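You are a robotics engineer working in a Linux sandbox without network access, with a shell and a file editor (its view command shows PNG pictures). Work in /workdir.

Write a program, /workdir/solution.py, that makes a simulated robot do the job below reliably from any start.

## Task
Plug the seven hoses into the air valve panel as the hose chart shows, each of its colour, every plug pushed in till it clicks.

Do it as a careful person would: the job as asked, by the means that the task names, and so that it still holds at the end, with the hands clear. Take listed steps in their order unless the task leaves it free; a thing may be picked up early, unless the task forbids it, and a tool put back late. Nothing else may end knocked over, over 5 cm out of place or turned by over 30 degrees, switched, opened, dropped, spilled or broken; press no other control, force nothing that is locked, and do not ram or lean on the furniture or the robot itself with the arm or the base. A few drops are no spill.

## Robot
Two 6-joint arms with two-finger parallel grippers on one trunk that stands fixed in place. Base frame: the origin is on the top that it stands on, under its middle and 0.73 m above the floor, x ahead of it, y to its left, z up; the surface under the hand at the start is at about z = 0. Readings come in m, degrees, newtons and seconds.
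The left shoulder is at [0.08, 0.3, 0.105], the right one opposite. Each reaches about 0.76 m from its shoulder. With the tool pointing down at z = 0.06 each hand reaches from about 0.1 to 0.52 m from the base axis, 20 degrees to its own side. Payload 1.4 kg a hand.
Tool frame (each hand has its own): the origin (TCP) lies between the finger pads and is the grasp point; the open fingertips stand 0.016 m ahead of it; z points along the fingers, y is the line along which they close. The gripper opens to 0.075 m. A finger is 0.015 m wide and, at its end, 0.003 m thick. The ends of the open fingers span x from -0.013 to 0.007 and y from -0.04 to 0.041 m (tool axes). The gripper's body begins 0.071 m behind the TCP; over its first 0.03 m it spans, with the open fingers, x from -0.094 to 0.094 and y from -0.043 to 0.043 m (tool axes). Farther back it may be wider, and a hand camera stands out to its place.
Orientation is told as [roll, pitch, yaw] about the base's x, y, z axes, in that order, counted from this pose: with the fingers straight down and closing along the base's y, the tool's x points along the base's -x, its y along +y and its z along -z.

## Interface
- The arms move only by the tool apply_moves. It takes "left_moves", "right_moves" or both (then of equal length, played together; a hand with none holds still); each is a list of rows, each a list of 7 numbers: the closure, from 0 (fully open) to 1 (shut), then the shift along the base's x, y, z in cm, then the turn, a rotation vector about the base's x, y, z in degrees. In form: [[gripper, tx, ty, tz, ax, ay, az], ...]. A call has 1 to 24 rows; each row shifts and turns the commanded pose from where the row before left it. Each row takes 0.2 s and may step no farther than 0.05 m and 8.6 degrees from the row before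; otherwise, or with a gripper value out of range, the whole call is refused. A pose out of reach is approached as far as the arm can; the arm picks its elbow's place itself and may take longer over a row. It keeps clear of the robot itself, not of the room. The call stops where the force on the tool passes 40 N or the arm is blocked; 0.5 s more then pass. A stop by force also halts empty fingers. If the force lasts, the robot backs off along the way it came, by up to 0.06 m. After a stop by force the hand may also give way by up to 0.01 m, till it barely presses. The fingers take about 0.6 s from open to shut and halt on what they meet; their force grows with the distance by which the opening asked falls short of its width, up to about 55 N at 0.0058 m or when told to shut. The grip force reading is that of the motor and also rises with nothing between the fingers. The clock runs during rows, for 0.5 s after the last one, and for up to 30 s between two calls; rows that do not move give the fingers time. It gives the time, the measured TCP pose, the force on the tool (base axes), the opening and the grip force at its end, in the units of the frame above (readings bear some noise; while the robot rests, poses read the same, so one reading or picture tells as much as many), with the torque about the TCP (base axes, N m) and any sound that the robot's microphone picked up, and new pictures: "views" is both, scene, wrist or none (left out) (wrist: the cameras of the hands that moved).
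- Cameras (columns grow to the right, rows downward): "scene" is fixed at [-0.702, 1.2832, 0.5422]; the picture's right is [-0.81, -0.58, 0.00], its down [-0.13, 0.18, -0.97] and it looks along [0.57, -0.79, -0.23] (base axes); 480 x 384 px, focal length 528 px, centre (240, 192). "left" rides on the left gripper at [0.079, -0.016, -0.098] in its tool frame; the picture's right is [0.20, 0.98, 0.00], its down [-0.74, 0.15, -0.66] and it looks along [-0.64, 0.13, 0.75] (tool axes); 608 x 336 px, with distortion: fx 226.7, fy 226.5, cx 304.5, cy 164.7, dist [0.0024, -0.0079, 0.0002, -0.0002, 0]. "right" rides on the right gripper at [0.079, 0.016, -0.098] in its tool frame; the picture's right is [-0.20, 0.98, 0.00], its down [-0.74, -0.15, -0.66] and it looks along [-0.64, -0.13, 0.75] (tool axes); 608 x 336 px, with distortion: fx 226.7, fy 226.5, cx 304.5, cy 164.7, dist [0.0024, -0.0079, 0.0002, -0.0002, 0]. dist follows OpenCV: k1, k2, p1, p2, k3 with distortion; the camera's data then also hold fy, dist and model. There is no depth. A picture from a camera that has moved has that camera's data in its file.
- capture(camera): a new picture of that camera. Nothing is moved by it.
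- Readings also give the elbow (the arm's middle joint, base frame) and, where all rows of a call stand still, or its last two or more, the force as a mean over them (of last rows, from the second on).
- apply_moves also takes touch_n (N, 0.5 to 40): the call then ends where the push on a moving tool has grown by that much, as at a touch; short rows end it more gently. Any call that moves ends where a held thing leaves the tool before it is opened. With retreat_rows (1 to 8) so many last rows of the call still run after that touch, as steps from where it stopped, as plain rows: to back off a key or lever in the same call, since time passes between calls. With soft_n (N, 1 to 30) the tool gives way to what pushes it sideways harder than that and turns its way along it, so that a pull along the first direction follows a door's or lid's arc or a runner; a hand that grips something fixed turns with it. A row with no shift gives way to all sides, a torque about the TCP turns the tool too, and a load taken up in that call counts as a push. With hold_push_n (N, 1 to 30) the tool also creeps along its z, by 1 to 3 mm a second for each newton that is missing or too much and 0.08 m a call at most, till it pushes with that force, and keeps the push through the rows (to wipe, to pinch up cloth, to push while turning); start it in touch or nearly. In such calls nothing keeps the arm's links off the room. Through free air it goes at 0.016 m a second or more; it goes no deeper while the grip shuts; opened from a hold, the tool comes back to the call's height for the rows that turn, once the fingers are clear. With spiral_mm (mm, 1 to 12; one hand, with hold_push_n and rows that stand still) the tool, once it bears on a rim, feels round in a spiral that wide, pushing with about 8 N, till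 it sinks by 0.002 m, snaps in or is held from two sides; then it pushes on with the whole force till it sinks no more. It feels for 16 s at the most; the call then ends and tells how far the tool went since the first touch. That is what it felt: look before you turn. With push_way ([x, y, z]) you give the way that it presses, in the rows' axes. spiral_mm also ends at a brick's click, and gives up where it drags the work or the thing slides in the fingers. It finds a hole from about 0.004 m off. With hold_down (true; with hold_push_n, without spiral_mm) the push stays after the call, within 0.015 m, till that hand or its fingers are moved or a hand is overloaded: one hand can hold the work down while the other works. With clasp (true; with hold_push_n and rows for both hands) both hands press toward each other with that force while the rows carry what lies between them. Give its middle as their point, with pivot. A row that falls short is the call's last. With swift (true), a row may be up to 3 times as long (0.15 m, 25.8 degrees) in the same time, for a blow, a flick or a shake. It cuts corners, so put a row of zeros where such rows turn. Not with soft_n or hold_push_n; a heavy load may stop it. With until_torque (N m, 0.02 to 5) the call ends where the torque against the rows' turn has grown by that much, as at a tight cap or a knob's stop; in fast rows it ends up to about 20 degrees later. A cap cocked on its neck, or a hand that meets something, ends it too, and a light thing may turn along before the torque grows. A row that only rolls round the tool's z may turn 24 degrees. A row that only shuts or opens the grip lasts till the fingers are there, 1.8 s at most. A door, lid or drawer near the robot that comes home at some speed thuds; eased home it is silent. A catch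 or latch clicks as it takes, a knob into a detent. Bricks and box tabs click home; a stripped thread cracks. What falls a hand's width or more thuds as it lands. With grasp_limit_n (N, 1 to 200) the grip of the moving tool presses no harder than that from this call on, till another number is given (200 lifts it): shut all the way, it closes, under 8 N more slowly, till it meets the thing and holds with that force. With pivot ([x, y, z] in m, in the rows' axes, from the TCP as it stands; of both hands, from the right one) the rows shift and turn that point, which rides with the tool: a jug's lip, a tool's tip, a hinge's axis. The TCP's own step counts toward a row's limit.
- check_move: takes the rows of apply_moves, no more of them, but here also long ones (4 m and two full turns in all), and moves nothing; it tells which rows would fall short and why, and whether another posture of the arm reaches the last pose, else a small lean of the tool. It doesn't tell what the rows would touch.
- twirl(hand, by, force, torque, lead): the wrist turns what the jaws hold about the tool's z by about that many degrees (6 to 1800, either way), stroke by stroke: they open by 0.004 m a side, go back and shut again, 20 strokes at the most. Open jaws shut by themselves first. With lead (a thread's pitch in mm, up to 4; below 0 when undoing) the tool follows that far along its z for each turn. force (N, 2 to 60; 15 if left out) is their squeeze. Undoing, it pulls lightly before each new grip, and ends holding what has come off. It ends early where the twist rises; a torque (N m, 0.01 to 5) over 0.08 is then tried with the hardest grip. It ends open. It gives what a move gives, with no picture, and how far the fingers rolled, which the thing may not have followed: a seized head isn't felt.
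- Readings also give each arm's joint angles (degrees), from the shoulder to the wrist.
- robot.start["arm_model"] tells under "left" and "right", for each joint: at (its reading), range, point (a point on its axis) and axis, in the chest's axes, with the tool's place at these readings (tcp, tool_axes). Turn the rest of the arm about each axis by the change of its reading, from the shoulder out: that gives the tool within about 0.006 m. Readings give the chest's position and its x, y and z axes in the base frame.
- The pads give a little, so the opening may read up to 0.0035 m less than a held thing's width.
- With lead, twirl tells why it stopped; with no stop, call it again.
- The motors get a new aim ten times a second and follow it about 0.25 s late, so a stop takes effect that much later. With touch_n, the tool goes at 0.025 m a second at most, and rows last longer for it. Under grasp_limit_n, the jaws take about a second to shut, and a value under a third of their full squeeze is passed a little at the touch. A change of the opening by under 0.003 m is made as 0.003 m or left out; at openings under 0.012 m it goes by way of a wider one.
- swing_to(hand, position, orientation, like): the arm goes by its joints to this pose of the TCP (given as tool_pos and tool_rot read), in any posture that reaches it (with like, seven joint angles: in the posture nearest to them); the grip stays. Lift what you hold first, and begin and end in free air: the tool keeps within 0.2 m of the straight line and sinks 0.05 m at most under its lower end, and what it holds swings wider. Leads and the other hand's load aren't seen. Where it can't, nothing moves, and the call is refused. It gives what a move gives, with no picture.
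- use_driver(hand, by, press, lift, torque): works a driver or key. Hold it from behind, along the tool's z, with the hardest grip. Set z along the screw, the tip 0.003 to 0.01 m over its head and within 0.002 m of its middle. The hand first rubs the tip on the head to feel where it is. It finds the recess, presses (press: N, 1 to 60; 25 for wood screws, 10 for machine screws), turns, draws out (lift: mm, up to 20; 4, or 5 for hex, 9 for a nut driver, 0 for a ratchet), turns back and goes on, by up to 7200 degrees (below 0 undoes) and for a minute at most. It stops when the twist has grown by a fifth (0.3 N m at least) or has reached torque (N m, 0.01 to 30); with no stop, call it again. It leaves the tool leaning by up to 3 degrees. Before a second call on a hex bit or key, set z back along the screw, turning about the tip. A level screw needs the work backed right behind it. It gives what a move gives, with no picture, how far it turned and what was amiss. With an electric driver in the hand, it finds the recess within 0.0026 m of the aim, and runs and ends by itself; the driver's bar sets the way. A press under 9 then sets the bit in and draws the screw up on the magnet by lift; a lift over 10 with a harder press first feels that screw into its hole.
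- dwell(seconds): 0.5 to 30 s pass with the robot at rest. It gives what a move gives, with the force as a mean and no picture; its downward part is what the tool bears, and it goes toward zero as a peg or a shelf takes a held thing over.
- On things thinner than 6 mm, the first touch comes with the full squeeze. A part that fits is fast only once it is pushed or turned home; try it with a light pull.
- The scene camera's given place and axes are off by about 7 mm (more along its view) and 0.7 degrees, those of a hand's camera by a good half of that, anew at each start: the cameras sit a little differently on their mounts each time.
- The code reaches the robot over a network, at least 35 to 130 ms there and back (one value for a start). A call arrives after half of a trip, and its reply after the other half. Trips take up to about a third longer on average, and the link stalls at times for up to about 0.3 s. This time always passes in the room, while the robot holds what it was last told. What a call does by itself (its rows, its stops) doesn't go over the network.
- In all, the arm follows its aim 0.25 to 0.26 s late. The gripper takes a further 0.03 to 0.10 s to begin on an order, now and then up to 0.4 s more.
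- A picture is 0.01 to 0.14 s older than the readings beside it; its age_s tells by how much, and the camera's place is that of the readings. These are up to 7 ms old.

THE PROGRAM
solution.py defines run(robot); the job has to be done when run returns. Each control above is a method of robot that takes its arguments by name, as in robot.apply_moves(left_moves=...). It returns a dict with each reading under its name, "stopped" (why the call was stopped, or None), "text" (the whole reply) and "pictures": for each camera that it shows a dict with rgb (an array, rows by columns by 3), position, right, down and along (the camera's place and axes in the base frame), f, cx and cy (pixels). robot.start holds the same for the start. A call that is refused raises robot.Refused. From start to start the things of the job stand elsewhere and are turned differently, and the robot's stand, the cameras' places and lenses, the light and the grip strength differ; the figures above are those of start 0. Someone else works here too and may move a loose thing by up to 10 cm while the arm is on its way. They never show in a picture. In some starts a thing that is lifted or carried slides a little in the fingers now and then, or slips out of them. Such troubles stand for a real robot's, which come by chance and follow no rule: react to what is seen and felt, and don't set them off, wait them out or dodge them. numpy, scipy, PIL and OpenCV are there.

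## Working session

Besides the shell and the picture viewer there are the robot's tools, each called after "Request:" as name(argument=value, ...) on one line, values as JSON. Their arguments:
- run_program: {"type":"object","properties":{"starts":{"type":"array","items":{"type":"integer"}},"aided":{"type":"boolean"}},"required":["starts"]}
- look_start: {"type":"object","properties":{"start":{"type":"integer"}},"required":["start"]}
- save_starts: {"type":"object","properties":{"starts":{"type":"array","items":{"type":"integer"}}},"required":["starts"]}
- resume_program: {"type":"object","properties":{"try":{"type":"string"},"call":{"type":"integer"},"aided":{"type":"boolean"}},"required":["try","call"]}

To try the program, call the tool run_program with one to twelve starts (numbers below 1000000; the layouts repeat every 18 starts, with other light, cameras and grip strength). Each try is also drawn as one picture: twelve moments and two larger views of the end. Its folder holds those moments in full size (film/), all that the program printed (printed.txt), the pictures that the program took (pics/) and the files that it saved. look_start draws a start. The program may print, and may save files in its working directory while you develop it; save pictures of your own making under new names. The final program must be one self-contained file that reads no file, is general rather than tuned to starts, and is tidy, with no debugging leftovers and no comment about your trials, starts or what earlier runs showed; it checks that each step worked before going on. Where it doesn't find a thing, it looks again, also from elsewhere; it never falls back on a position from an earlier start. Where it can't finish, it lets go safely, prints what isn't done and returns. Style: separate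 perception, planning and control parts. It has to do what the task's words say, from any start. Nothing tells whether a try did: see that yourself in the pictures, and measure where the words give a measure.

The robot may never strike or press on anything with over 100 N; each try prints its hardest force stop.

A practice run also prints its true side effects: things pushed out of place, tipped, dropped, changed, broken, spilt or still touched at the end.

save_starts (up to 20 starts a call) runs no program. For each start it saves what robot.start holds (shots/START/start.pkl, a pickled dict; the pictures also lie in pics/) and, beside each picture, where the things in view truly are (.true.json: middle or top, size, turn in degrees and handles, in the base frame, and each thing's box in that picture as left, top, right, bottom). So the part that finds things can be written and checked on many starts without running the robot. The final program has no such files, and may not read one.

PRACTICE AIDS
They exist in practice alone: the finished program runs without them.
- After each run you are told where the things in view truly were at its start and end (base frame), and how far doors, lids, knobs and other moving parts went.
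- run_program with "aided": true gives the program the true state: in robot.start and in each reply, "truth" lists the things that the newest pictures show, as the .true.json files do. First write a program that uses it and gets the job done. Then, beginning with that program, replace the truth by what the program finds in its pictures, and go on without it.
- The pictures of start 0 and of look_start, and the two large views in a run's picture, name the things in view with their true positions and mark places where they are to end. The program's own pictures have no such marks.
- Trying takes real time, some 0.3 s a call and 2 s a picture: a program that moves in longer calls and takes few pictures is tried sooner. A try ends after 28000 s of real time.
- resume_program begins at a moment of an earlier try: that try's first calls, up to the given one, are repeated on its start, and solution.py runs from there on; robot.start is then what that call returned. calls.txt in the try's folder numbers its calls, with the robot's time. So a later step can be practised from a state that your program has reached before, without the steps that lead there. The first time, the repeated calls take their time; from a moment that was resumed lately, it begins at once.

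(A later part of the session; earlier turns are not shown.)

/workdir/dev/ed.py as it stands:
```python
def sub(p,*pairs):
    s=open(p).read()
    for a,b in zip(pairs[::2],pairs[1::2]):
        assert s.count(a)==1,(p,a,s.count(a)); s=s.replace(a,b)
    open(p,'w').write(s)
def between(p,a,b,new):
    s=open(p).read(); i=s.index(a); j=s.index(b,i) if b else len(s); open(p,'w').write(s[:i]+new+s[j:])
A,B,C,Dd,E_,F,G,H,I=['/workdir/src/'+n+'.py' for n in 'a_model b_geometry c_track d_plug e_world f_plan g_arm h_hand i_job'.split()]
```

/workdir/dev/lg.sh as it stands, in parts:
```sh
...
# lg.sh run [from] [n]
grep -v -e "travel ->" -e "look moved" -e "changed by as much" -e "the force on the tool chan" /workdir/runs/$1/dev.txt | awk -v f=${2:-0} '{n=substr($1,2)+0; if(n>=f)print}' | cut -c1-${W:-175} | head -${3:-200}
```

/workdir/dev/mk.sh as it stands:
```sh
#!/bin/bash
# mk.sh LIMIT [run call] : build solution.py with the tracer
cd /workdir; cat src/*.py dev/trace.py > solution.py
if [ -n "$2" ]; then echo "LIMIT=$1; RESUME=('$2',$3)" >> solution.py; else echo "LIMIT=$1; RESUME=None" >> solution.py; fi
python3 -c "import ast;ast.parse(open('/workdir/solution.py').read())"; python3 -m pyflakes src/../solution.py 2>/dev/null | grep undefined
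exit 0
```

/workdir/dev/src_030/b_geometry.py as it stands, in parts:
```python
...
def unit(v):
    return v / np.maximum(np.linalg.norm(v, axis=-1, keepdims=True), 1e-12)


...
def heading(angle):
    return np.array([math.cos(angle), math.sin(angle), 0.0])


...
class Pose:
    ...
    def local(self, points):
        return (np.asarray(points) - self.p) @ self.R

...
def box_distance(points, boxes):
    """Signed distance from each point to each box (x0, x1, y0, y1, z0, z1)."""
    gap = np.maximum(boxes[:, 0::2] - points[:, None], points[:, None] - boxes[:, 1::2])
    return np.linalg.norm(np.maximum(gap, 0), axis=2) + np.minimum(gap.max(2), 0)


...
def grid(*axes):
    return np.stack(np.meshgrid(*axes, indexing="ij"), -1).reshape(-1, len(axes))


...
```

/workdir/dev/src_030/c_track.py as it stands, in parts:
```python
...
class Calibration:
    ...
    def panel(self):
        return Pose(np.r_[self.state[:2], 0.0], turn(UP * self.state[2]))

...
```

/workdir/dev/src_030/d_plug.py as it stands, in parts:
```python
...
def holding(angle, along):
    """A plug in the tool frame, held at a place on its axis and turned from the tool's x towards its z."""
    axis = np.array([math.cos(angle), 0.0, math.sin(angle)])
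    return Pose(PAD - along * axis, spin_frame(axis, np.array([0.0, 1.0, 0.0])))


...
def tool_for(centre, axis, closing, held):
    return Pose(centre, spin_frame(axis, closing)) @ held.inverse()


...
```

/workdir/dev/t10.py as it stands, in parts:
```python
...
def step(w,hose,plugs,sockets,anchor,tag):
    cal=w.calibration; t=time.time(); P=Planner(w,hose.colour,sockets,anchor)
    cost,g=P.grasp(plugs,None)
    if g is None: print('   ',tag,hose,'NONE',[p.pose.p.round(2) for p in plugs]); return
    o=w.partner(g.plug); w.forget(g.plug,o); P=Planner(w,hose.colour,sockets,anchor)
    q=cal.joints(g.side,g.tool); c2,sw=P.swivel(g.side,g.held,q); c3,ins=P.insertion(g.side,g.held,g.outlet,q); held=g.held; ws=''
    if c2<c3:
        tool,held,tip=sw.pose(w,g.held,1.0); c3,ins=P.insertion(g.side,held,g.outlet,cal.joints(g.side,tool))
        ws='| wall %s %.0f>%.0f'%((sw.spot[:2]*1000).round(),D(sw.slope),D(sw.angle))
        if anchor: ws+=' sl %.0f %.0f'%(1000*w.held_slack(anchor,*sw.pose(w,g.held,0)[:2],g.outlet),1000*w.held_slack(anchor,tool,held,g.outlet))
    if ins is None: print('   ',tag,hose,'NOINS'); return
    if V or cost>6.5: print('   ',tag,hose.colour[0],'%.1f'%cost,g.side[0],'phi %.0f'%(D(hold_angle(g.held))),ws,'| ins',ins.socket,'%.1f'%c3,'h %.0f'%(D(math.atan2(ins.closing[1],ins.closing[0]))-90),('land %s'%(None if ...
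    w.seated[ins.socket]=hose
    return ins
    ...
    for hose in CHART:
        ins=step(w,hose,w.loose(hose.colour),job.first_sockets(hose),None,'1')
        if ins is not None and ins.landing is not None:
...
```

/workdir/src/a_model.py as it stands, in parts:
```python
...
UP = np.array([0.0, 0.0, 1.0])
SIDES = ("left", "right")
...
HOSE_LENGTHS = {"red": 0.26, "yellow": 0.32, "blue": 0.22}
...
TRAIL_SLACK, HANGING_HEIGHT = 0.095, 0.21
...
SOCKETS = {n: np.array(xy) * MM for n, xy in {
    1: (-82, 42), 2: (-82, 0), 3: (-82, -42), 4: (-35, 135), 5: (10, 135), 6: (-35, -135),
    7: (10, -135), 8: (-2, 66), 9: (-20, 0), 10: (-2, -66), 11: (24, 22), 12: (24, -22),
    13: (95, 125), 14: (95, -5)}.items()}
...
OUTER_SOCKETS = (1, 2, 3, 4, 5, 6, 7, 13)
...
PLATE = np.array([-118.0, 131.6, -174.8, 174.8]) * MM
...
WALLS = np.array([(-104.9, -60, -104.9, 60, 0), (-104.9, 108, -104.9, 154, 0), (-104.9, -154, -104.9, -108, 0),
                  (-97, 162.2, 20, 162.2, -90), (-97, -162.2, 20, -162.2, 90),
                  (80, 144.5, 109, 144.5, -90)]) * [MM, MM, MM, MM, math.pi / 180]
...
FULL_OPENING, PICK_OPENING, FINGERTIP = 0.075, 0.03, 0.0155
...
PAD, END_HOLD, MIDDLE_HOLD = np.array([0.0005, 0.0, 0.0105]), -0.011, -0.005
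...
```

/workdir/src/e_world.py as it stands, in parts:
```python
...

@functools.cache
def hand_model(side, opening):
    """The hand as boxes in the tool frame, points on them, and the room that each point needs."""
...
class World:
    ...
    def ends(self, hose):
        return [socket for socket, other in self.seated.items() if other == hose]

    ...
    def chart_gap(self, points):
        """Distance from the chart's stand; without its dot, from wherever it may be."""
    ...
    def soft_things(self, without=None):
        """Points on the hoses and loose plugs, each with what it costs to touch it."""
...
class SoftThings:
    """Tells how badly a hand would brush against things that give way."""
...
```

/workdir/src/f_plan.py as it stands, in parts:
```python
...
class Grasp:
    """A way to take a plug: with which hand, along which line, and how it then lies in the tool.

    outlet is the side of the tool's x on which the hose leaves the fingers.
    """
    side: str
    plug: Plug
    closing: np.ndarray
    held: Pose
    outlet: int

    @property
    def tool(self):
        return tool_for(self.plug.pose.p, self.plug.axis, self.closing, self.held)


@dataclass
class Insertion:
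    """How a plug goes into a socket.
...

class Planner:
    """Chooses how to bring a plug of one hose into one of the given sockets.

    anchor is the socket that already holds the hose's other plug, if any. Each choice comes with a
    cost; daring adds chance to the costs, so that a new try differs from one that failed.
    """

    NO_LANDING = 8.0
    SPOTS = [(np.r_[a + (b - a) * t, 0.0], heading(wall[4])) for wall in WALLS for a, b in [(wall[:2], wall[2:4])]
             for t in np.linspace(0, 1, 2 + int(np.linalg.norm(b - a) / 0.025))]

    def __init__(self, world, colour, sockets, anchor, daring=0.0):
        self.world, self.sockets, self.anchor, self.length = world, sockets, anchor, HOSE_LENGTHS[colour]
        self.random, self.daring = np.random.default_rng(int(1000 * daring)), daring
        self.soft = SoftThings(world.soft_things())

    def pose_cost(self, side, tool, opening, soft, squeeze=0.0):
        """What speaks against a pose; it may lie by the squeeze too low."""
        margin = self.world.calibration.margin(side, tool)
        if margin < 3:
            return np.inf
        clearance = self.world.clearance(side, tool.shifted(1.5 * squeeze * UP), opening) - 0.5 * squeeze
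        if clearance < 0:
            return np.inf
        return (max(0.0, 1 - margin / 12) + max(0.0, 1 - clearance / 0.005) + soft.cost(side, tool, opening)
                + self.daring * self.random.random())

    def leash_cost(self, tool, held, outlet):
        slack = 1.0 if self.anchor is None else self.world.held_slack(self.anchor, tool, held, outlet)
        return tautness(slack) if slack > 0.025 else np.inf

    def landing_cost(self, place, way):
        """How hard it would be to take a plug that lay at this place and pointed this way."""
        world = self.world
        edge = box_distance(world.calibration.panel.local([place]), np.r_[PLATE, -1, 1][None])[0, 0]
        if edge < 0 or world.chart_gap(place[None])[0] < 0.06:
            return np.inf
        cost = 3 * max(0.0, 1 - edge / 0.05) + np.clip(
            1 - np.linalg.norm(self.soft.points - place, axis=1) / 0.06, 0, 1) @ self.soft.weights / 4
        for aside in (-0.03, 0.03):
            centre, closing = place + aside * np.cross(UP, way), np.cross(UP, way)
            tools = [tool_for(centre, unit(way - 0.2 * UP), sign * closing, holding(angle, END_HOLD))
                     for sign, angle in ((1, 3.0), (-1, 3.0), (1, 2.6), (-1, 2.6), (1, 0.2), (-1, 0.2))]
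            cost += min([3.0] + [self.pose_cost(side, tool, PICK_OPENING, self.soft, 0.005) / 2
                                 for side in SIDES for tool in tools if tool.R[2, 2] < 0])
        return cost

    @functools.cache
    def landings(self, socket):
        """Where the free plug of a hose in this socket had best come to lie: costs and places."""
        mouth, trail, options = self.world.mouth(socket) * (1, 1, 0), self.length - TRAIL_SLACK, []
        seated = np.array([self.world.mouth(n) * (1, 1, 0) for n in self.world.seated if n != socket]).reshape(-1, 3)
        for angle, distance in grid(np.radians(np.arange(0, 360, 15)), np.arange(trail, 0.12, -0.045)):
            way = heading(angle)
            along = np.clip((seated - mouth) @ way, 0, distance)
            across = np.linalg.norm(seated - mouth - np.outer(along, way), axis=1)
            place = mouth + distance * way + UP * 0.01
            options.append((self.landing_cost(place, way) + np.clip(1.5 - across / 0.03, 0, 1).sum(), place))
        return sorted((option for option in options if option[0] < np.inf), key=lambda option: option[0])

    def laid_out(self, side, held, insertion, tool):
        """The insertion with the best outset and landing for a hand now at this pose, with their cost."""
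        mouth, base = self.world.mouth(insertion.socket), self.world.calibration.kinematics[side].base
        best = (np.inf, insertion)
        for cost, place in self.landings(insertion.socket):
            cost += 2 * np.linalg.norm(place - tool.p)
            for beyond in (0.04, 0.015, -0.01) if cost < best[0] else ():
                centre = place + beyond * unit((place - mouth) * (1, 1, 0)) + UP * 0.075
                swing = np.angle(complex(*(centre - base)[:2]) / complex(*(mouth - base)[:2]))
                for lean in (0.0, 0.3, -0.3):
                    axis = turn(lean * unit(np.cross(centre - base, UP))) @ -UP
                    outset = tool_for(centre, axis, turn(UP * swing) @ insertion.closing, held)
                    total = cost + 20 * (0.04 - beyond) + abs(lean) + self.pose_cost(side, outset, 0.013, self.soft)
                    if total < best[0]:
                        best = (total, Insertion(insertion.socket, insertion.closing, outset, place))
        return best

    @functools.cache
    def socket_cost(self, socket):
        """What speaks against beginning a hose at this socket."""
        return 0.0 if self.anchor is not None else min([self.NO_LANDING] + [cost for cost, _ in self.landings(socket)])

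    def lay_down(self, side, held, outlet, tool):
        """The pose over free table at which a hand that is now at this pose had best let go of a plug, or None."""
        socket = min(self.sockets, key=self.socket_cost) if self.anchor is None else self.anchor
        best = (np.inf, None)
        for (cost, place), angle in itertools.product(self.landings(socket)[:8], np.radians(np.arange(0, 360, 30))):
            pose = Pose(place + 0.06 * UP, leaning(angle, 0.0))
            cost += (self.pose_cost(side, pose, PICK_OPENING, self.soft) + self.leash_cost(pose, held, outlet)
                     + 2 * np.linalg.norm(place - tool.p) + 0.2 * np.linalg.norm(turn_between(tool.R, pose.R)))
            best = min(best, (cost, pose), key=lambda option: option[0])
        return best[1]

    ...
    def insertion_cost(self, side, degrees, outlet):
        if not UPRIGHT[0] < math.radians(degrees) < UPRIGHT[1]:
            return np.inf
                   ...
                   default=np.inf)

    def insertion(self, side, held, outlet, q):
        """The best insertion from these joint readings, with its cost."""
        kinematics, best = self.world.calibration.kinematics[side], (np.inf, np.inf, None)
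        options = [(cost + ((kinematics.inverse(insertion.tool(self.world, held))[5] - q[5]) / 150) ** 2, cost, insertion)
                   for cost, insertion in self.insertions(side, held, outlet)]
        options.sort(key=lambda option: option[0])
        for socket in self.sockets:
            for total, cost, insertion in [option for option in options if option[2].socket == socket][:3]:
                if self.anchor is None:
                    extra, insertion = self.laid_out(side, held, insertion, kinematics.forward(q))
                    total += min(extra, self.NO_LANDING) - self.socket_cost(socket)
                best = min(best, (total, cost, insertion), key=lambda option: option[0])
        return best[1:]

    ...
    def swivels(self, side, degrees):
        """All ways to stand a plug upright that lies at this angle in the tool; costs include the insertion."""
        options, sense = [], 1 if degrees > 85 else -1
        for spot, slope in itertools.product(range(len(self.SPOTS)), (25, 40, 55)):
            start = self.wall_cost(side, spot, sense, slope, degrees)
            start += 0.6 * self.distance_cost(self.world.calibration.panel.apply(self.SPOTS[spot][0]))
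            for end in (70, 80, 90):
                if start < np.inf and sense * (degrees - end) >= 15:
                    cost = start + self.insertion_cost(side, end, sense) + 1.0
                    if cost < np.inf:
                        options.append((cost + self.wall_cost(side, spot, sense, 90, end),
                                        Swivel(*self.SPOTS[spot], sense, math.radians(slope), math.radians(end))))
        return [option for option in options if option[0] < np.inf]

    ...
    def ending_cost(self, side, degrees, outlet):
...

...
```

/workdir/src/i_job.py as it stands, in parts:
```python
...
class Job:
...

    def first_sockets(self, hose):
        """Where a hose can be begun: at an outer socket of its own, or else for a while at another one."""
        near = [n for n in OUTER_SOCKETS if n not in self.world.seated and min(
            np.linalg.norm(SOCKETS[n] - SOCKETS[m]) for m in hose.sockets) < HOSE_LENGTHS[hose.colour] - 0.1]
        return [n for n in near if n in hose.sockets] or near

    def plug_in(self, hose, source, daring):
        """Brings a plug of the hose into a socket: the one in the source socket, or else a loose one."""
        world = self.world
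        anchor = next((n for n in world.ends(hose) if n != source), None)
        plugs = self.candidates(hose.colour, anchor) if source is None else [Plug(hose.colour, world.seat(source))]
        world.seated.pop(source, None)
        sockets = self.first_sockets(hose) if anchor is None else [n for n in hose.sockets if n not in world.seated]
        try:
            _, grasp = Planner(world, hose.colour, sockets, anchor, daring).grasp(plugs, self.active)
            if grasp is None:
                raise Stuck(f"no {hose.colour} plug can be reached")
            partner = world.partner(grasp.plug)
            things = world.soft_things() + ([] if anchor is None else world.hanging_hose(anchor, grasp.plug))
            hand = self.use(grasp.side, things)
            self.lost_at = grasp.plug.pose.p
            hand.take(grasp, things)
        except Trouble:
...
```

```bash
cd /workdir && cat > /tmp/e.py <<'EOF'
exec(open('/workdir/dev/ed.py').read())
between(F,"class Planner:","    def pose_cost(",'''class Planner:
    """Chooses how to bring the next plug of a hose into a socket.

    A hose is begun at an outer socket, so that its other plug comes to lie on free table; where its own
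    sockets do not serve, the first plug waits in another one and is moved last. Each choice comes with a
    cost; daring adds chance to the costs, so that a new try differs from one that failed.
    """

    NO_LANDING, WAITING = 15.0, 3.0
    SPOTS = [(np.r_[a + (b - a) * t, 0.0], heading(wall[4])) for wall in WALLS for a, b in [(wall[:2], wall[2:4])]
             for t in np.linspace(0, 1, 2 + int(np.linalg.norm(b - a) / 0.025))]

    def __init__(self, world, hose, daring=0.0):
        self.world, self.hose, self.length = world, hose, HOSE_LENGTHS[hose.colour]
        self.random, self.daring = np.random.default_rng(int(1000 * daring)), daring
        self.soft, self.anchor = SoftThings(world.soft_things()), next(iter(world.ends(hose)), None)
        self.sockets = [n for n in hose.sockets if n not in world.seated]
        if self.anchor is None:
            self.sockets = [n for n in self.sockets if n in OUTER_SOCKETS]
            if min(map(self.socket_cost, self.sockets), default=np.inf) > 2 * self.WAITING + 2:
                self.sockets = [n for n in OUTER_SOCKETS if n not in world.seated and min(
                    np.linalg.norm(SOCKETS[n] - SOCKETS[m]) for m in hose.sockets) < self.length - 0.1]

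''')
between(F,"    def landing_cost(","    def laid_out(",'''    def landing_cost(self, place, way):
        """How hard it would be to take the hose's free plug and insert it, if it lay here and pointed this way."""
        world = self.world
        edge = box_distance(world.calibration.panel.local([place]), np.r_[PLATE, -1, 1][None])[0, 0]
        if edge < 0 or world.chart_gap(place[None])[0] < 0.06:
            return np.inf
        cost = 3 * max(0.0, 1 - edge / 0.05) + np.clip(
            1 - np.linalg.norm(self.soft.points - place, axis=1) / 0.06, 0, 1) @ self.soft.weights / 4
        for aside in (-0.03, 0.03):
            centre, closing, options = place + aside * np.cross(UP, way), np.cross(UP, way), [self.NO_LANDING]
            for side, sign, degrees in itertools.product(SIDES, (1, -1), (170, 150, 10)):
                tool = tool_for(centre, unit(way - 0.2 * UP), sign * closing, holding(math.radians(degrees), END_HOLD))
                taking = self.pose_cost(side, tool, PICK_OPENING, self.soft, 0.005) if tool.R[2, 2] < 0 else np.inf
                if taking < min(options):
                    options.append(taking + self.ending_cost(side, degrees, 1 if degrees > 90 else -1))
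            cost += min(options) / 2
        return cost

    @functools.cached_property
    def landings(self):
        """Where the hose's free plug had best lie: costs and places."""
        mouth, options = self.world.mouth(self.anchor) * (1, 1, 0), []
        seated = np.reshape([self.world.mouth(n) * (1, 1, 0) - mouth for n in self.world.seated if n != self.anchor], (-1, 3))
        for angle, distance in grid(np.radians(np.arange(0, 360, 15)), np.arange(self.length - TRAIL_SLACK, 0.12, -0.045)):
            way = heading(angle)
            across = np.linalg.norm(seated - np.outer(np.clip(seated @ way, 0, distance), way), axis=1)
            place = mouth + distance * way + UP * 0.01
            options.append((self.landing_cost(place, way) + np.clip(1.5 - across / 0.03, 0, 1).sum(), place))
        return sorted((option for option in options if option[0] < np.inf), key=lambda option: option[0])

    @functools.cache
    def sequel(self, socket):
        """The planner for the hose's other plug once this one is in the socket."""
        world = copy.copy(self.world)
        world.seated = {**world.seated, socket: self.hose}
        return Planner(world, self.hose, self.daring)

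''')
between(F,"    def socket_cost(","    def lay_down(",'''    def socket_cost(self, socket):
        """What the rest of the hose will cost once this plug is in the socket."""
        if self.anchor is None:
            return (min([self.NO_LANDING] + [cost for cost, _ in self.sequel(socket).landings])
                    + self.WAITING * (socket not in self.hose.sockets))
        return sum(min(self.reach_cost(side, self.anchor) + self.reach_cost(side, last) for side in SIDES)
                   for last in self.sockets if last != socket)

    def reach_cost(self, side, socket):
        margin = max(self.world.calibration.margin(side, Insertion(socket, heading(angle)).tool(
            self.world, holding(1.2, END_HOLD), 0.02)) for angle in np.arange(12) * math.pi / 6)
        return min(self.NO_LANDING, max(0.0, 15 - margin) ** 2 / 50)

''')
sub(F,"for cost, place in self.landings(insertion.socket):","for cost, place in self.sequel(insertion.socket).landings:",
"total += min(extra, self.NO_LANDING) - self.socket_cost(socket)","total += min(extra, self.NO_LANDING) - self.sequel(socket).best_landing",
"(min([self.NO_LANDING] + [cost for cost, _ in self.sequel(socket).landings])\n                    + self.WAITING * (socket not in self.hose.sockets))",
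"self.sequel(socket).best_landing + self.WAITING * (socket not in self.hose.sockets)",
'''    @functools.cache
    def sequel(''','''    @property
    def best_landing(self):
        return min([self.NO_LANDING] + [cost for cost, _ in self.landings])

    @functools.cache
    def sequel(''',
'''        socket = min(self.sockets, key=self.socket_cost) if self.anchor is None else self.anchor
''','''        landings = (self.sequel(min(self.sockets, key=self.socket_cost)) if self.anchor is None else self).landings
''',"self.landings(socket)[:8]","landings[:8]",
"for end in (70, 80, 90):","for end in (60, 70, 80, 90):",
"self.insertion_cost(side, end, sense) + 1.0","self.insertion_cost(side, end, sense) + 1.0 + (end < 70)")
between(I,"    def first_sockets(","    def plug_in(","")
sub(I,'''        sockets = self.first_sockets(hose) if anchor is None else [n for n in hose.sockets if n not in world.seated]
''','',"Planner(world, hose.colour, sockets, anchor, daring).grasp","Planner(world, hose, daring).grasp","Planner(world, hose.colour, sockets, anchor, daring)","Planner(world, hose, daring)")
s=open('/workdir/dev/t10.py').read().replace("Planner(w,hose.colour,sockets,anchor)","Planner(w,hose)").replace("job.first_sockets(hose)","0").replace("cost>6.5","cost>(6.5 if anchor else 10)")
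open('/workdir/dev/t10.py','w').write(s)
EOF
python3 /tmp/e.py; (python3 dev/t10.py v 0 > /tmp/o1 2>&1 & python3 dev/t10.py q 16 10 11 13 > /tmp/o2 2>&1; wait); cat /tmp/o1 /tmp/o2
```

```text
== 0 [ 0.37 -0.08  0.  ] 9 [0.19 0.1  0.05] 14 7
    1 r 7.9 l phi 170 | wall [ -3. 162.] 25>80 | ins 1 4.5 h -105 land [-165.  185.] 7.8s
    2 r 3.7 r phi 160 | wall [-105.  -60.] 40>80 sl 103 102 | ins 12 0.0 h 0 sl 119 0.8s
    3 r 1.9 r phi 90  | ins 14 0.4 h -240 sl 136 1.1s
    1 r 5.9 l phi 170 | wall [ 20. 162.] 25>70 | ins 13 2.7 h -90 land [ 95. 245.] 1.1s
    2 r 4.6 l phi 170 | wall [ -3. 162.] 25>70 sl 89 92 | ins 11 1.1 h -105 sl 120 0.5s
    1 y 4.2 l phi 170 | wall [ -3. 162.] 25>80 | ins 5 1.5 h -120 land [-146.  224.] 2.7s
    2 y 4.0 r phi 160 | wall [-105.   12.] 40>80 sl 79 80 | ins 10 0.0 h -30 sl 92 1.2s
    1 y 5.4 r phi 0 | wall [  20. -162.] 25>80 | ins 7 2.6 h -45 land [  57. -309.] 2.1s
    2 y 5.4 r phi 160 | wall [-105.  -36.] 25>80 sl 79 92 | ins 8 1.2 h 75 sl 104 0.9s
    1 b 5.8 l phi 160 | wall [-105.   36.] 25>80 | ins 2 2.7 h -60 land [-171.   88.] 2.7s
    2 b 4.5 r phi 160 | wall [-105.  -60.] 25>90 sl 76 97 | ins 9 1.2 h -210 sl 86 1.0s
    1 b 4.8 r phi 160 | wall [-105.   60.] 25>80 | ins 1 1.5 h 90 land [-171.  130.] 3.6s
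    2 b 3.1 r phi 170 | wall [-105.  108.] 25>80 sl 78 89 | ins 4 0.1 h 60 sl 102 1.0s
    1 b 5.1 r phi 160 | wall [ -50. -162.] 25>80 | ins 6 2.0 h -240 land [ -97. -243.] 2.9s
    2 b 3.8 r phi 10 | wall [ -74. -162.] 25>90 sl 88 96 | ins 3 0.5 h -60 sl 101 1.0s
== 16 [0.31 0.27 0.  ] 3 [0.22 0.11 0.05] 13 6
== 10 [ 0.36 -0.28  0.  ] 4 [0.19 0.04 0.05] 13 6
    1 Hose(colour='red', sockets=(11, 13)) NONE [array([ 0.59, -0.06,  0.01])]
== 11 [ 0.37 -0.08  0.  ] 4 [0.24 0.15 0.05] 13 6
== 13 [0.36 0.22 0.  ] 4 [0.23 0.15 0.05] 12 6
    1 Hose(colour='red', sockets=(11, 13)) NONE []
```

```bash
cd /workdir && dev/mk.sh 7
```

```text
(no output)
```

Request:
run_program(starts=[2,0,16,5], aided=true)

```text
start 2: the program ran to its end; ended at 411 s after 243 calls; force stops 0; side effects: none; picture: runs/031_start2/film.png
truly, at the start (base frame, m): blue air hose middle [0.168, 0.238, 0.003]; blue hose plug middle [0.15, 0.158, 0.006], turned 160.0 degrees; blue hose plug middle [0.195, 0.161, 0.006], turned 164.0 degrees; blue air hose middle [0.213, -0.31, 0.003]; blue hose plug middle [0.209, -0.228, 0.006], turned 150.0 degrees; blue hose plug middle [0.253, -0.239, 0.006], turned 138.0 degrees; blue air hose middle [0.33, -0.332, 0.003]; blue hose plug middle [0.309, -0.253, 0.006], turned 162.0 degrees; blue hose plug middle [0.354, -0.254, 0.006], turned 150.0 degrees; yellow air hose middle [0.277, 0.346, 0.003]; yellow hose plug middle [0.281, 0.24, 0.006], turned 162.0 degrees; yellow hose plug middle [0.324, 0.251, 0.006], turned 170.0 degrees; yellow air hose middle [0.393, -0.353, 0.003]; yellow hose plug middle [0.399, -0.247, 0.006], turned 136.0 degrees; yellow hose plug middle [0.442, -0.259, 0.006], turned 138.0 degrees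; red air hose middle [0.456, 0.354, 0.003]
truly, at the end (base frame, m): blue air hose middle [0.168, 0.238, 0.003]; blue hose plug middle [0.15, 0.158, 0.006], turned 160.0 degrees; blue hose plug middle [0.195, 0.161, 0.006], turned 164.0 degrees; blue air hose middle [0.213, -0.31, 0.003]; blue hose plug middle [0.209, -0.228, 0.006], turned 150.0 degrees; blue hose plug middle [0.253, -0.239, 0.006], turned 138.0 degrees; blue air hose middle [0.33, -0.332, 0.003]; blue hose plug middle [0.309, -0.253, 0.006], turned 162.0 degrees; blue hose plug middle [0.354, -0.254, 0.006], turned 150.0 degrees; yellow air hose middle [0.277, 0.346, 0.003]; yellow hose plug middle [0.281, 0.24, 0.006], turned 162.0 degrees; yellow hose plug middle [0.324, 0.25, 0.006], turned 158.0 degrees; yellow air hose middle [0.393, -0.353, 0.003]; red air hose middle [0.294, -0.009, 0.059]; red hose plug middle [0.232, 0.001, 0.012], turned -49.0 degrees; red hose plug middle [0.389, -0.002, 0.049], turned -61.0 degrees
Hose 12-14: the plug does not sit well in the fingers; trying again.
Hose 12-14: the plug could not be brought upright; trying again.
Hose 12-14: the plug does not sit well in the fingers; trying again.
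Hose 12-14: the plug could not be brought upright; trying again.
Hose 12-14: a pose is out of reach; trying again.

start 0: the program ran to its end; ended at 390 s after 225 calls; force stops 0; side effects: ap red hose6 is still touched; picture: runs/031_start0/film.png
truly, at the start (base frame, m): blue air hose middle [0.094, 0.084, 0.003]; blue hose plug middle [0.195, -0.242, 0.006], turned 134.0 degrees; blue air hose middle [0.329, -0.396, 0.003]; blue hose plug middle [0.317, -0.315, 0.006], turned 156.0 degrees; blue hose plug middle [0.362, -0.321, 0.006], turned 143.0 degrees; yellow air hose middle [0.369, 0.246, 0.003]; yellow hose plug middle [0.312, 0.156, 0.006], turned 0.0 degrees; yellow hose plug middle [0.355, 0.14, 0.006], turned 131.0 degrees; yellow air hose middle [0.431, -0.45, 0.003]; yellow hose plug middle [0.429, -0.344, 0.006], turned 141.0 degrees; yellow hose plug middle [0.473, -0.352, 0.006], turned 143.0 degrees; red air hose middle [0.417, 0.275, 0.017]; red hose plug middle [0.391, 0.189, 0.008], turned -17.0 degrees; red hose plug middle [0.447, 0.19, 0.007], turned 15.0 degrees; red air hose middle [0.489, 0.297, 0.003]; red hose plug middle [0.496, 0.206, 0.006], turned 174.0 degrees
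truly, at the end (base frame, m): blue air hose middle [0.094, 0.084, 0.003]; blue air hose middle [0.15, -0.311, 0.003]; blue hose plug middle [0.151, -0.229, 0.006], turned 147.0 degrees; blue hose plug middle [0.195, -0.242, 0.006], turned 134.0 degrees; blue air hose middle [0.329, -0.396, 0.003]; yellow air hose middle [0.369, 0.246, 0.003]; yellow hose plug middle [0.312, 0.156, 0.006], turned 20.0 degrees; yellow hose plug middle [0.355, 0.14, 0.006], turned 91.0 degrees; yellow air hose middle [0.431, -0.45, 0.003]; yellow hose plug middle [0.429, -0.344, 0.006], turned 141.0 degrees; yellow hose plug middle [0.473, -0.352, 0.006], turned 143.0 degrees; red air hose middle [0.412, -0.085, 0.06]; red hose plug middle [0.389, -0.102, 0.049], turned -45.0 degrees; red hose plug middle [0.46, -0.085, 0.049], turned -6.0 degrees; red air hose middle [0.485, 0.057, 0.031]; red hose plug middle [0.46, 0.045, 0.049], turned -76.0 degrees
Hose 11-13: a pose is out of reach; trying again.
Hose 11-13: no red plug can be reached; trying again.

start 16: the program ran to its end; ended at 397 s after 240 calls; force stops 0; side effects: none; picture: runs/031_start16/film.png
truly, at the start (base frame, m): blue air hose middle [0.06, 0.544, 0.003]; blue hose plug middle [0.078, 0.464, 0.006], turned -174.0 degrees; blue hose plug middle [0.117, 0.486, 0.006], turned -171.0 degrees; blue air hose middle [0.228, -0.032, 0.004]; blue hose plug middle [0.161, 0.015, 0.007], turned 39.0 degrees; blue hose plug middle [0.196, 0.043, 0.007], turned 39.0 degrees; blue air hose middle [0.242, -0.03, 0.006]; blue hose plug middle [0.263, 0.05, 0.007], turned -130.0 degrees; blue hose plug middle [0.299, 0.027, 0.007], turned 136.0 degrees; yellow air hose middle [0.294, 0.656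, 0.003]; yellow hose plug middle [0.278, 0.55, 0.006], turned 152.0 degrees; yellow hose plug middle [0.323, 0.553, 0.006], turned 160.0 degrees; yellow air hose middle [0.371, -0.1, 0.003]; yellow hose plug middle [0.34, 0.002, 0.006], turned 157.0 degrees; yellow hose plug middle [0.385, 0.006, 0.006], turned 159.0 degrees; red air hose middle [0.402, 0.631, 0.003]
truly, at the end (base frame, m): blue air hose middle [0.06, 0.544, 0.003]; blue hose plug middle [0.078, 0.464, 0.006], turned -174.0 degrees; blue hose plug middle [0.117, 0.486, 0.006], turned -171.0 degrees; blue air hose middle [0.228, -0.032, 0.004]; blue hose plug middle [0.161, 0.015, 0.007], turned 39.0 degrees; blue hose plug middle [0.196, 0.043, 0.007], turned 39.0 degrees; blue air hose middle [0.242, -0.03, 0.006]; blue hose plug middle [0.263, 0.05, 0.007], turned -130.0 degrees; blue hose plug middle [0.299, 0.027, 0.007], turned 136.0 degrees; yellow air hose middle [0.332, 0.49, 0.043]; yellow hose plug middle [0.206, 0.512, 0.006], turned 94.0 degrees; yellow hose plug middle [0.325, 0.406, 0.049], turned -108.0 degrees; yellow air hose middle [0.371, -0.1, 0.003]; yellow hose plug middle [0.34, 0.002, 0.006], turned 157.0 degrees; yellow hose plug middle [0.385, 0.006, 0.006], turned 159.0 degrees; red air hose middle [0.38, 0.253, 0.13]
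Hose 12-14: the fingers did not close on the plug's body; trying again.

start 5: the program ran to its end; ended at 409 s after 247 calls; force stops 0; side effects: none; picture: runs/031_start5/film.png
truly, at the start (base frame, m): blue hose plug middle [0.195, 0.322, 0.006], turned 132.0 degrees; blue air hose middle [0.165, -0.081, 0.003]; blue hose plug middle [0.115, -0.017, 0.006], turned -174.0 degrees; blue hose plug middle [0.156, 0.001, 0.006], turned 174.0 degrees; blue air hose middle [0.319, -0.227, 0.003]; blue hose plug middle [0.316, -0.146, 0.006], turned 150.0 degrees; blue hose plug middle [0.359, -0.156, 0.006], turned 138.0 degrees; yellow air hose middle [0.328, 0.486, 0.016]; yellow hose plug middle [0.31, 0.384, 0.006], turned 173.0 degrees; yellow hose plug middle [0.335, 0.382, 0.007], turned -173.0 degrees; yellow air hose middle [0.479, -0.224, 0.003]; yellow hose plug middle [0.452, -0.121, 0.006], turned 154.0 degrees; yellow hose plug middle [0.497, -0.119, 0.006], turned 156.0 degrees; red air hose middle [0.398, 0.458, 0.003]; red hose plug middle [0.41, 0.367, 0.006], turned -176.0 degrees; red hose plug middle [0.452, 0.384, 0.006], turned 179.0 degrees
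truly, at the end (base frame, m): blue air hose middle [0.213, 0.402, 0.003]; blue hose plug middle [0.195, 0.322, 0.006], turned 132.0 degrees; blue air hose middle [0.165, -0.081, 0.003]; blue hose plug middle [0.115, -0.017, 0.006], turned -174.0 degrees; blue hose plug middle [0.156, 0.001, 0.006], turned 174.0 degrees; blue air hose middle [0.319, -0.227, 0.003]; blue hose plug middle [0.316, -0.146, 0.006], turned 150.0 degrees; blue hose plug middle [0.359, -0.156, 0.006], turned 138.0 degrees; yellow air hose middle [0.328, 0.486, 0.016]; yellow hose plug middle [0.31, 0.384, 0.006], turned 173.0 degrees; yellow hose plug middle [0.335, 0.382, 0.007], turned -173.0 degrees; yellow air hose middle [0.479, -0.224, 0.003]; yellow hose plug middle [0.452, -0.121, 0.006], turned 154.0 degrees; yellow hose plug middle [0.497, -0.119, 0.006], turned 156.0 degrees; red air hose middle [0.439, 0.081, 0.114]; red hose plug middle [0.46, 0.115, 0.049], turned -96.0 degrees
Hose 11-13: the left arm was held up; trying again.
Hose 11-13: the fingers did not close on the plug's body; trying again.
```

```bash
cd /workdir; cat > dev/sh.sh <<'EOF'
#!/bin/bash
# short log: sh.sh run [from] [n]
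grep -E "plug_in|TROUBLE|STOP|REFUSED|Error|scan ->| take [lr]|stand_up| insert [0-9]|put_down|snap|pop|thud|survey|END" /workdir/runs/$1/dev.txt | awk -v f=${2:-0} '{n=substr($1,2)+0; if(n>=f)print}' | sed -E "s/Hose\(colour=//; s/sockets=//; s/ \| p\[[^]]*\]//; s/ +/ /g; s/\| tool.*lean/lean/; s/real.*//" | cut -c1-${W:-140} | head -${3:-200}
EOF
chmod +x dev/sh.sh; dev/sh.sh 031_start2; echo;  dev/sh.sh 031_start0
```

```text
[12] survey -> [4, 4, 6] dot True (23.4s)
[12] plug_in ==== ('red', (12, 14)), None, 0.0) sim 26 
[12] take left red [427. 272. 6.] ax[-1.5 -9.9 -0. ] sc 1.00 phi 170 along -11.0 lean 10
[16] STOP stopped in row 6 (left hand): the force on the tool changed by as much
[19] stand_up [ 20. 162.] sense 1 slope 25 end 80
[27] insert 5 [376. 157. 70.] h -93 lean 6 land [408. 272. 10.]
[40] > heard: snap
[43] plug_in ==== ('red', (12, 14)), None, 0.0) sim 82 
[50] scan -> red [394. 229. 9.] ax[-6.7 6.9 -2.7] sc 0.82 (29.9s)
[50] take left red [394. 229. 9.] ax[-6.7 6.9 -2.7] sc 0.82 phi 0 along -11.0 lean 24
[54] STOP stopped in row 6 (left hand): the force on the tool changed by as much
[57] STOP stopped in row 7 (left hand): the force on the tool changed by as much
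[60] STOP stopped in row 7 (left hand): the force on the tool changed by as much
[62] stand_up [ 80. 144.] sense -1 slope 25 end 80
[71] TROUBLE measure_held the plug does not sit well in the fingers
[71] put_down [436. 259. 70.] h 90 lean 0
[77] plug_in ==== ('red', (12, 14)), None, 0.4) sim 146 
[81] scan -> red [421. 225. 6.] ax[-0.1 -9.7 -2.4] sc 0.96 (9.6s)
[81] take left red [421. 225. 6.] ax[-0.1 -9.7 -2.4] sc 0.96 phi 50 along -11.0 lean 36
[85] STOP stopped in row 6 (left hand): the force on the tool changed by as much
[88] insert 12 [387. -4. 71.] h 30 lean 38 land None
[156] > heard: snap
[159] plug_in ==== ('red', (12, 14)), 5, 0.4) sim 244 
[159] take left red [376. 155. 52.] ax[ -0. -0. -10.] sc 1.00 phi 70 along -5.0 lean 20
[168] > heard: pop
[168] insert 14 [462. 18. 67.] h -75 lean 17 land None
[170] put_down [227. -2. 70.] h -30 lean 0
[174] TROUBLE plug_in the plug could not be brought upright
[176] plug_in ==== ('red', (12, 14)), None, 0.8) sim 275 
[180] scan -> red [248. -6. 17.] ax[-3.8 7.7 -5.1] sc 0.91 (12.4s)
[182] take right red [248. -6. 17.] ax[-3.8 7.7 -5.1] sc 0.91 phi 140 along -11.0 lean 44
[187] STOP stopped in row 3 (right hand): the force on the tool changed by as muc
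[194] STOP stopped in row 5 (right hand): the force on the tool changed by as muc
[196] stand_up [-105. -36.] sense 1 slope 55 end 70
[199] TROUBLE measure_held the plug does not sit well in the fingers
[199] put_down [225. -2. 70.] h 150 lean 0
[205] plug_in ==== ('red', (12, 14)), None, 1.2000000000000002) sim 338 
[209] scan -> red [242. 11. 14.] ax[-0.4 9. -4.3] sc 0.97 (11.4s)
[209] take right red [242. 11. 14.] ax[-0.4 9. -4.3] sc 0.97 phi 150 along -11.0 lean 45
[214] STOP stopped in row 6 (right hand): the force on the tool changed by as muc
[218] STOP stopped in row 5 (right hand): the force on the tool changed by as muc
[222] STOP stopped in row 5 (right hand): the force on the tool changed by as muc
[224] stand_up [-105. -12.] sense 1 slope 40 end 70
[227] stand_up [-105. -36.] sense 1 slope 25 end 70
[235] put_down [225. -1. 70.] h 120 lean 0
[239] TROUBLE plug_in the plug could not be brought upright
[241] plug_in ==== ('red', (12, 14)), 12, 1.6) sim 402 
[241] take right red [390. -1. 52.] ax[ -0. -0. -10.] sc 1.00 phi 70 along -11.0 lean 20
[243] TROUBLE joints a pose is out of reach
[243] END sim 411 

[10] survey -> [4, 7, 7] dot True (16.0s)
[10] plug_in ==== ('red', (12, 14)), None, 0.0) sim 21 
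[11] take left red [429. 199. 7.] ax[ 3.1 -9.5 -0. ] sc 0.95 phi 170 along -11.0 lean 10
[15] STOP stopped in row 6 (left hand): the force on the tool changed by as much
[19] STOP stopped in row 6 (left hand): the force on the tool changed by as much
[22] stand_up [ -3. 162.] sense 1 slope 25 end 80
[30] insert 1 [283. -34. 72.] h -105 lean 10 land [201. 107. 10.]
[45] > heard: snap
[48] plug_in ==== ('red', (12, 14)), None, 0.0) sim 92 
[52] scan -> red [157. 69. 8.] ax[-9.7 1. -2.3] sc 0.92 (18.9s)
[54] take right red [157. 69. 8.] ax[-9.7 1. -2.3] sc 0.92 phi 170 along -11.0 lean 8
[61] stand_up [-105. -60.] sense 1 slope 25 end 80
[70] insert 12 [ 387. -100. 74.] h -0 lean 10 land None
[83] > heard: snap
[86] plug_in ==== ('red', (12, 14)), 1, 0.0) sim 169 
[86] take right red [283. -36. 52.] ax[ -0. -0. -10.] sc 1.00 phi 90 along -5.0 lean 0
[95] > heard: pop
[95] insert 14 [460. -83. 66.] h 120 lean 2 land None
[108] > heard: snap
[111] plug_in ==== ('red', (11, 13)), None, 0.0) sim 206 
[113] take left red [472. 216. 6.] ax[ 4.1 -9.1 -0. ] sc 0.96 phi 170 along -11.0 lean 10
[117] STOP stopped in row 6 (left hand): the force on the tool changed by as much
[120] stand_up [ 20. 162.] sense 1 slope 25 end 70
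[128] insert 13 [460. 49. 71.] h -91 lean 22 land [460. 166. 10.]
[143] > heard: snap
[146] plug_in ==== ('red', (11, 13)), None, 0.0) sim 264 
[157] scan -> red [521. 134. 15.] ax[-2.6 8.5 -4.5] sc 0.66| truth d[ -60. -222. 35.] tilt 1 (est 63) (46.4s)
[158] take right red [521. 134. 15.] ax[-2.6 8.5 -4.5] sc 0.66 phi 10 along -11.0 lean 38
[161] TROUBLE joints a pose is out of reach
[163] plug_in ==== ('red', (11, 13)), None, 0.4) sim 306 
[168] scan -> red [502. 148. 9.] ax[-1.5 9.7 -2. ] sc 0.91| truth d[ -41. -236. 40.] tilt 1 (est 79) (21.8s)
[168] TROUBLE plug_in no red plug can be reached
[168] plug_in ==== ('red', (11, 13)), 13, 0.8) sim 320 
[168] take left red [461. 46. 52.] ax[ -0. -0. -10.] sc 1.00 phi 70 along -5.0 lean 20
[175] insert 13 [460. 50. 65.] h -75 lean 21 land [504. 205. 10.]
[176] > heard: pop
[222] > heard: snap
[225] END sim 390 
```

```bash
cd /workdir && dev/sh.sh 031_start16; echo;  dev/sh.sh 031_start5
```

```text
[13] survey -> [4, 4, 6] dot True (27.6s)
[13] plug_in ==== ('red', (12, 14)), None, 0.0) sim 29 
[13] take left red [357. 551. 6.] ax[-1.6 -9.9 -0.1] sc 1.00 phi 0 along -11.0 lean 2
[17] STOP stopped in row 5 (left hand): the force on the tool changed by as much
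[20] stand_up [ 94. 144.] sense -1 slope 25 end 80
[28] insert 5 [322. 401. 71.] h 103 lean 19 land [381. 508. 10.]
[42] > heard: snap
[45] plug_in ==== ('red', (12, 14)), None, 0.0) sim 88 
[51] scan -> red [379. 531. 9.] ax[ 9.2 2.5 -3. ] sc 0.74 (25.5s)
[51] take left red [379. 531. 9.] ax[ 9.2 2.5 -3. ] sc 0.74 phi 130 along -11.0 lean 32
[61] TROUBLE take the fingers did not close on the plug's body
[63] plug_in ==== ('red', (12, 14)), None, 0.4) sim 118 
[68] scan -> red [402. 560. 9.] ax[ 8.4 5.3 -1.5] sc 0.93 (15.7s)
[68] take left red [402. 560. 9.] ax[ 8.4 5.3 -1.5] sc 0.93 phi 170 along -11.0 lean 5
[76] stand_up [ 80. 144.] sense 1 slope 25 end 80
[85] insert 12 [338. 245. 61.] h -124 lean 3 land None
[99] > heard: snap
[102] plug_in ==== ('red', (12, 14)), 5, 0.4) sim 179 
[102] take left red [322. 403. 52.] ax[ -0. -0. -10.] sc 1.00 phi 80 along -5.0 lean 10
[110] > heard: pop
[110] insert 14 [410. 263. 68.] h 90 lean 11 land None
[124] > heard: snap
[127] plug_in ==== ('red', (11, 13)), None, 0.0) sim 221 
[127] take left red [464. 524. 6.] ax[-1.8 -9.8 -0. ] sc 0.99 phi 0 along -11.0 lean 11
[131] STOP stopped in row 4 (left hand): the force on the tool changed by as much
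[134] stand_up [109. 144.] sense -1 slope 25 end 80
[142] insert 13 [407. 394. 69.] h 87 lean 9 land [376. 511. 10.]
[157] > heard: snap
[160] plug_in ==== ('red', (11, 13)), None, 0.0) sim 269 
[168] scan -> red [362. 458. 9.] ax[-9.6 1.2 -2.7] sc 0.80 (33.6s)
[168] take left red [362. 458. 9.] ax[-9.6 1.2 -2.7] sc 0.80 phi 0 along -11.0 lean 21
[172] STOP stopped in row 6 (left hand): the force on the tool changed by as much
[176] STOP stopped in row 5 (left hand): the force on the tool changed by as much
[180] STOP stopped in row 3 (left hand): the force on the tool changed by as much
[182] stand_up [ -3. 162.] sense -1 slope 25 end 90
[190] insert 11 [336. 289. 71.] h 57 lean 15 land None
[204] > heard: snap
[207] plug_in ==== ('yellow', (5, 10)), None, 0.0) sim 347 
[207] take left yellow [315. 556. 7.] ax[ 0.9 -10. -0.1] sc 1.00 phi 0 along -11.0 lean 1
[211] STOP stopped in row 5 (left hand): the force on the tool changed by as much
[214] stand_up [ -3. 162.] sense -1 slope 25 end 80
[222] insert 5 [321. 400. 71.] h 72 lean 18 land [286. 533. 10.]
[237] > heard: snap
[240] END sim 397 

[26] survey -> [4, 4, 6] dot True (77.6s)
[26] plug_in ==== ('red', (12, 14)), None, 0.0) sim 58 
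[26] take left red [408. 369. 6.] ax[ 3.6 -9.3 -0. ] sc 1.00 phi 0 along -11.0 lean 4
[31] STOP stopped in row 6 (left hand): the force on the tool changed by as much
[34] stand_up [ 94. 144.] sense -1 slope 25 end 80
[42] insert 5 [375. 253. 71.] h 88 lean 9 land [435. 359. 10.]
[56] > heard: snap
[59] plug_in ==== ('red', (12, 14)), None, 0.0) sim 120 
[64] scan -> red [461. 309. 10.] ax[ 8.5 -5. -1.5] sc 0.91| truth d[-0. 1. -1.] tilt 74 (est 81) (18.8s)
[64] take left red [461. 309. 10.] ax[ 8.5 -5. -1.5] sc 0.91 phi 150 along -11.0 lean 21
[77] stand_up [ 80. 144.] sense 1 slope 55 end 80
[85] insert 12 [392. 100. 68.] h -110 lean 20 land None
[102] > heard: snap
[105] plug_in ==== ('red', (12, 14)), 5, 0.0) sim 188 
[105] take left red [375. 254. 52.] ax[ -0. -0. -10.] sc 1.00 phi 70 along -5.0 lean 20
[111] > heard: pop
[111] insert 14 [461. 116. 68.] h -90 lean 13 land None
[124] > heard: snap
[127] plug_in ==== ('red', (11, 13)), None, 0.0) sim 215 
[127] take left red [509. 373. 6.] ax[-2.1 -9.8 0. ] sc 0.97 phi 0 along -11.0 lean 5
[133] STOP stopped in row 7 (left hand): the force on the tool changed by as much
[136] stand_up [ 94. 144.] sense -1 slope 25 end 80
[144] insert 13 [459. 243. 66.] h 88 lean 7 land [460. 364. 10.]
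[157] > heard: snap
[160] plug_in ==== ('red', (11, 13)), None, 0.0) sim 271 
[163] TROUBLE run the left arm was held up
[163] plug_in ==== ('red', (11, 13)), None, 0.4) sim 281 
[167] scan -> red [472. 367. 10.] ax[-5.3 8.1 -2.5] sc 0.97| truth d[ -11. -254. 40.] tilt 0 (est 75) (12.3s)
[167] take left red [472. 367. 10.] ax[-5.3 8.1 -2.5] sc 0.97 phi 10 along -11.0 lean 5
[174] TROUBLE take the fingers did not close on the plug's body
[176] plug_in ==== ('red', (11, 13)), None, 0.8) sim 304 
[185] scan -> red [405. 372. 9.] ax[-4.3 8.8 -1.8] sc 0.85| truth d[ 57. -259. 41.] tilt 0 (est 80) (35.7s)
[185] take left red [405. 372. 9.] ax[-4.3 8.8 -1.8] sc 0.85 phi 0 along -11.0 lean 12
[191] stand_up [ 80. 144.] sense -1 slope 25 end 90
[200] insert 11 [389. 140. 74.] h 42 lean 8 land None
[244] > heard: snap
[247] END sim 409 
```

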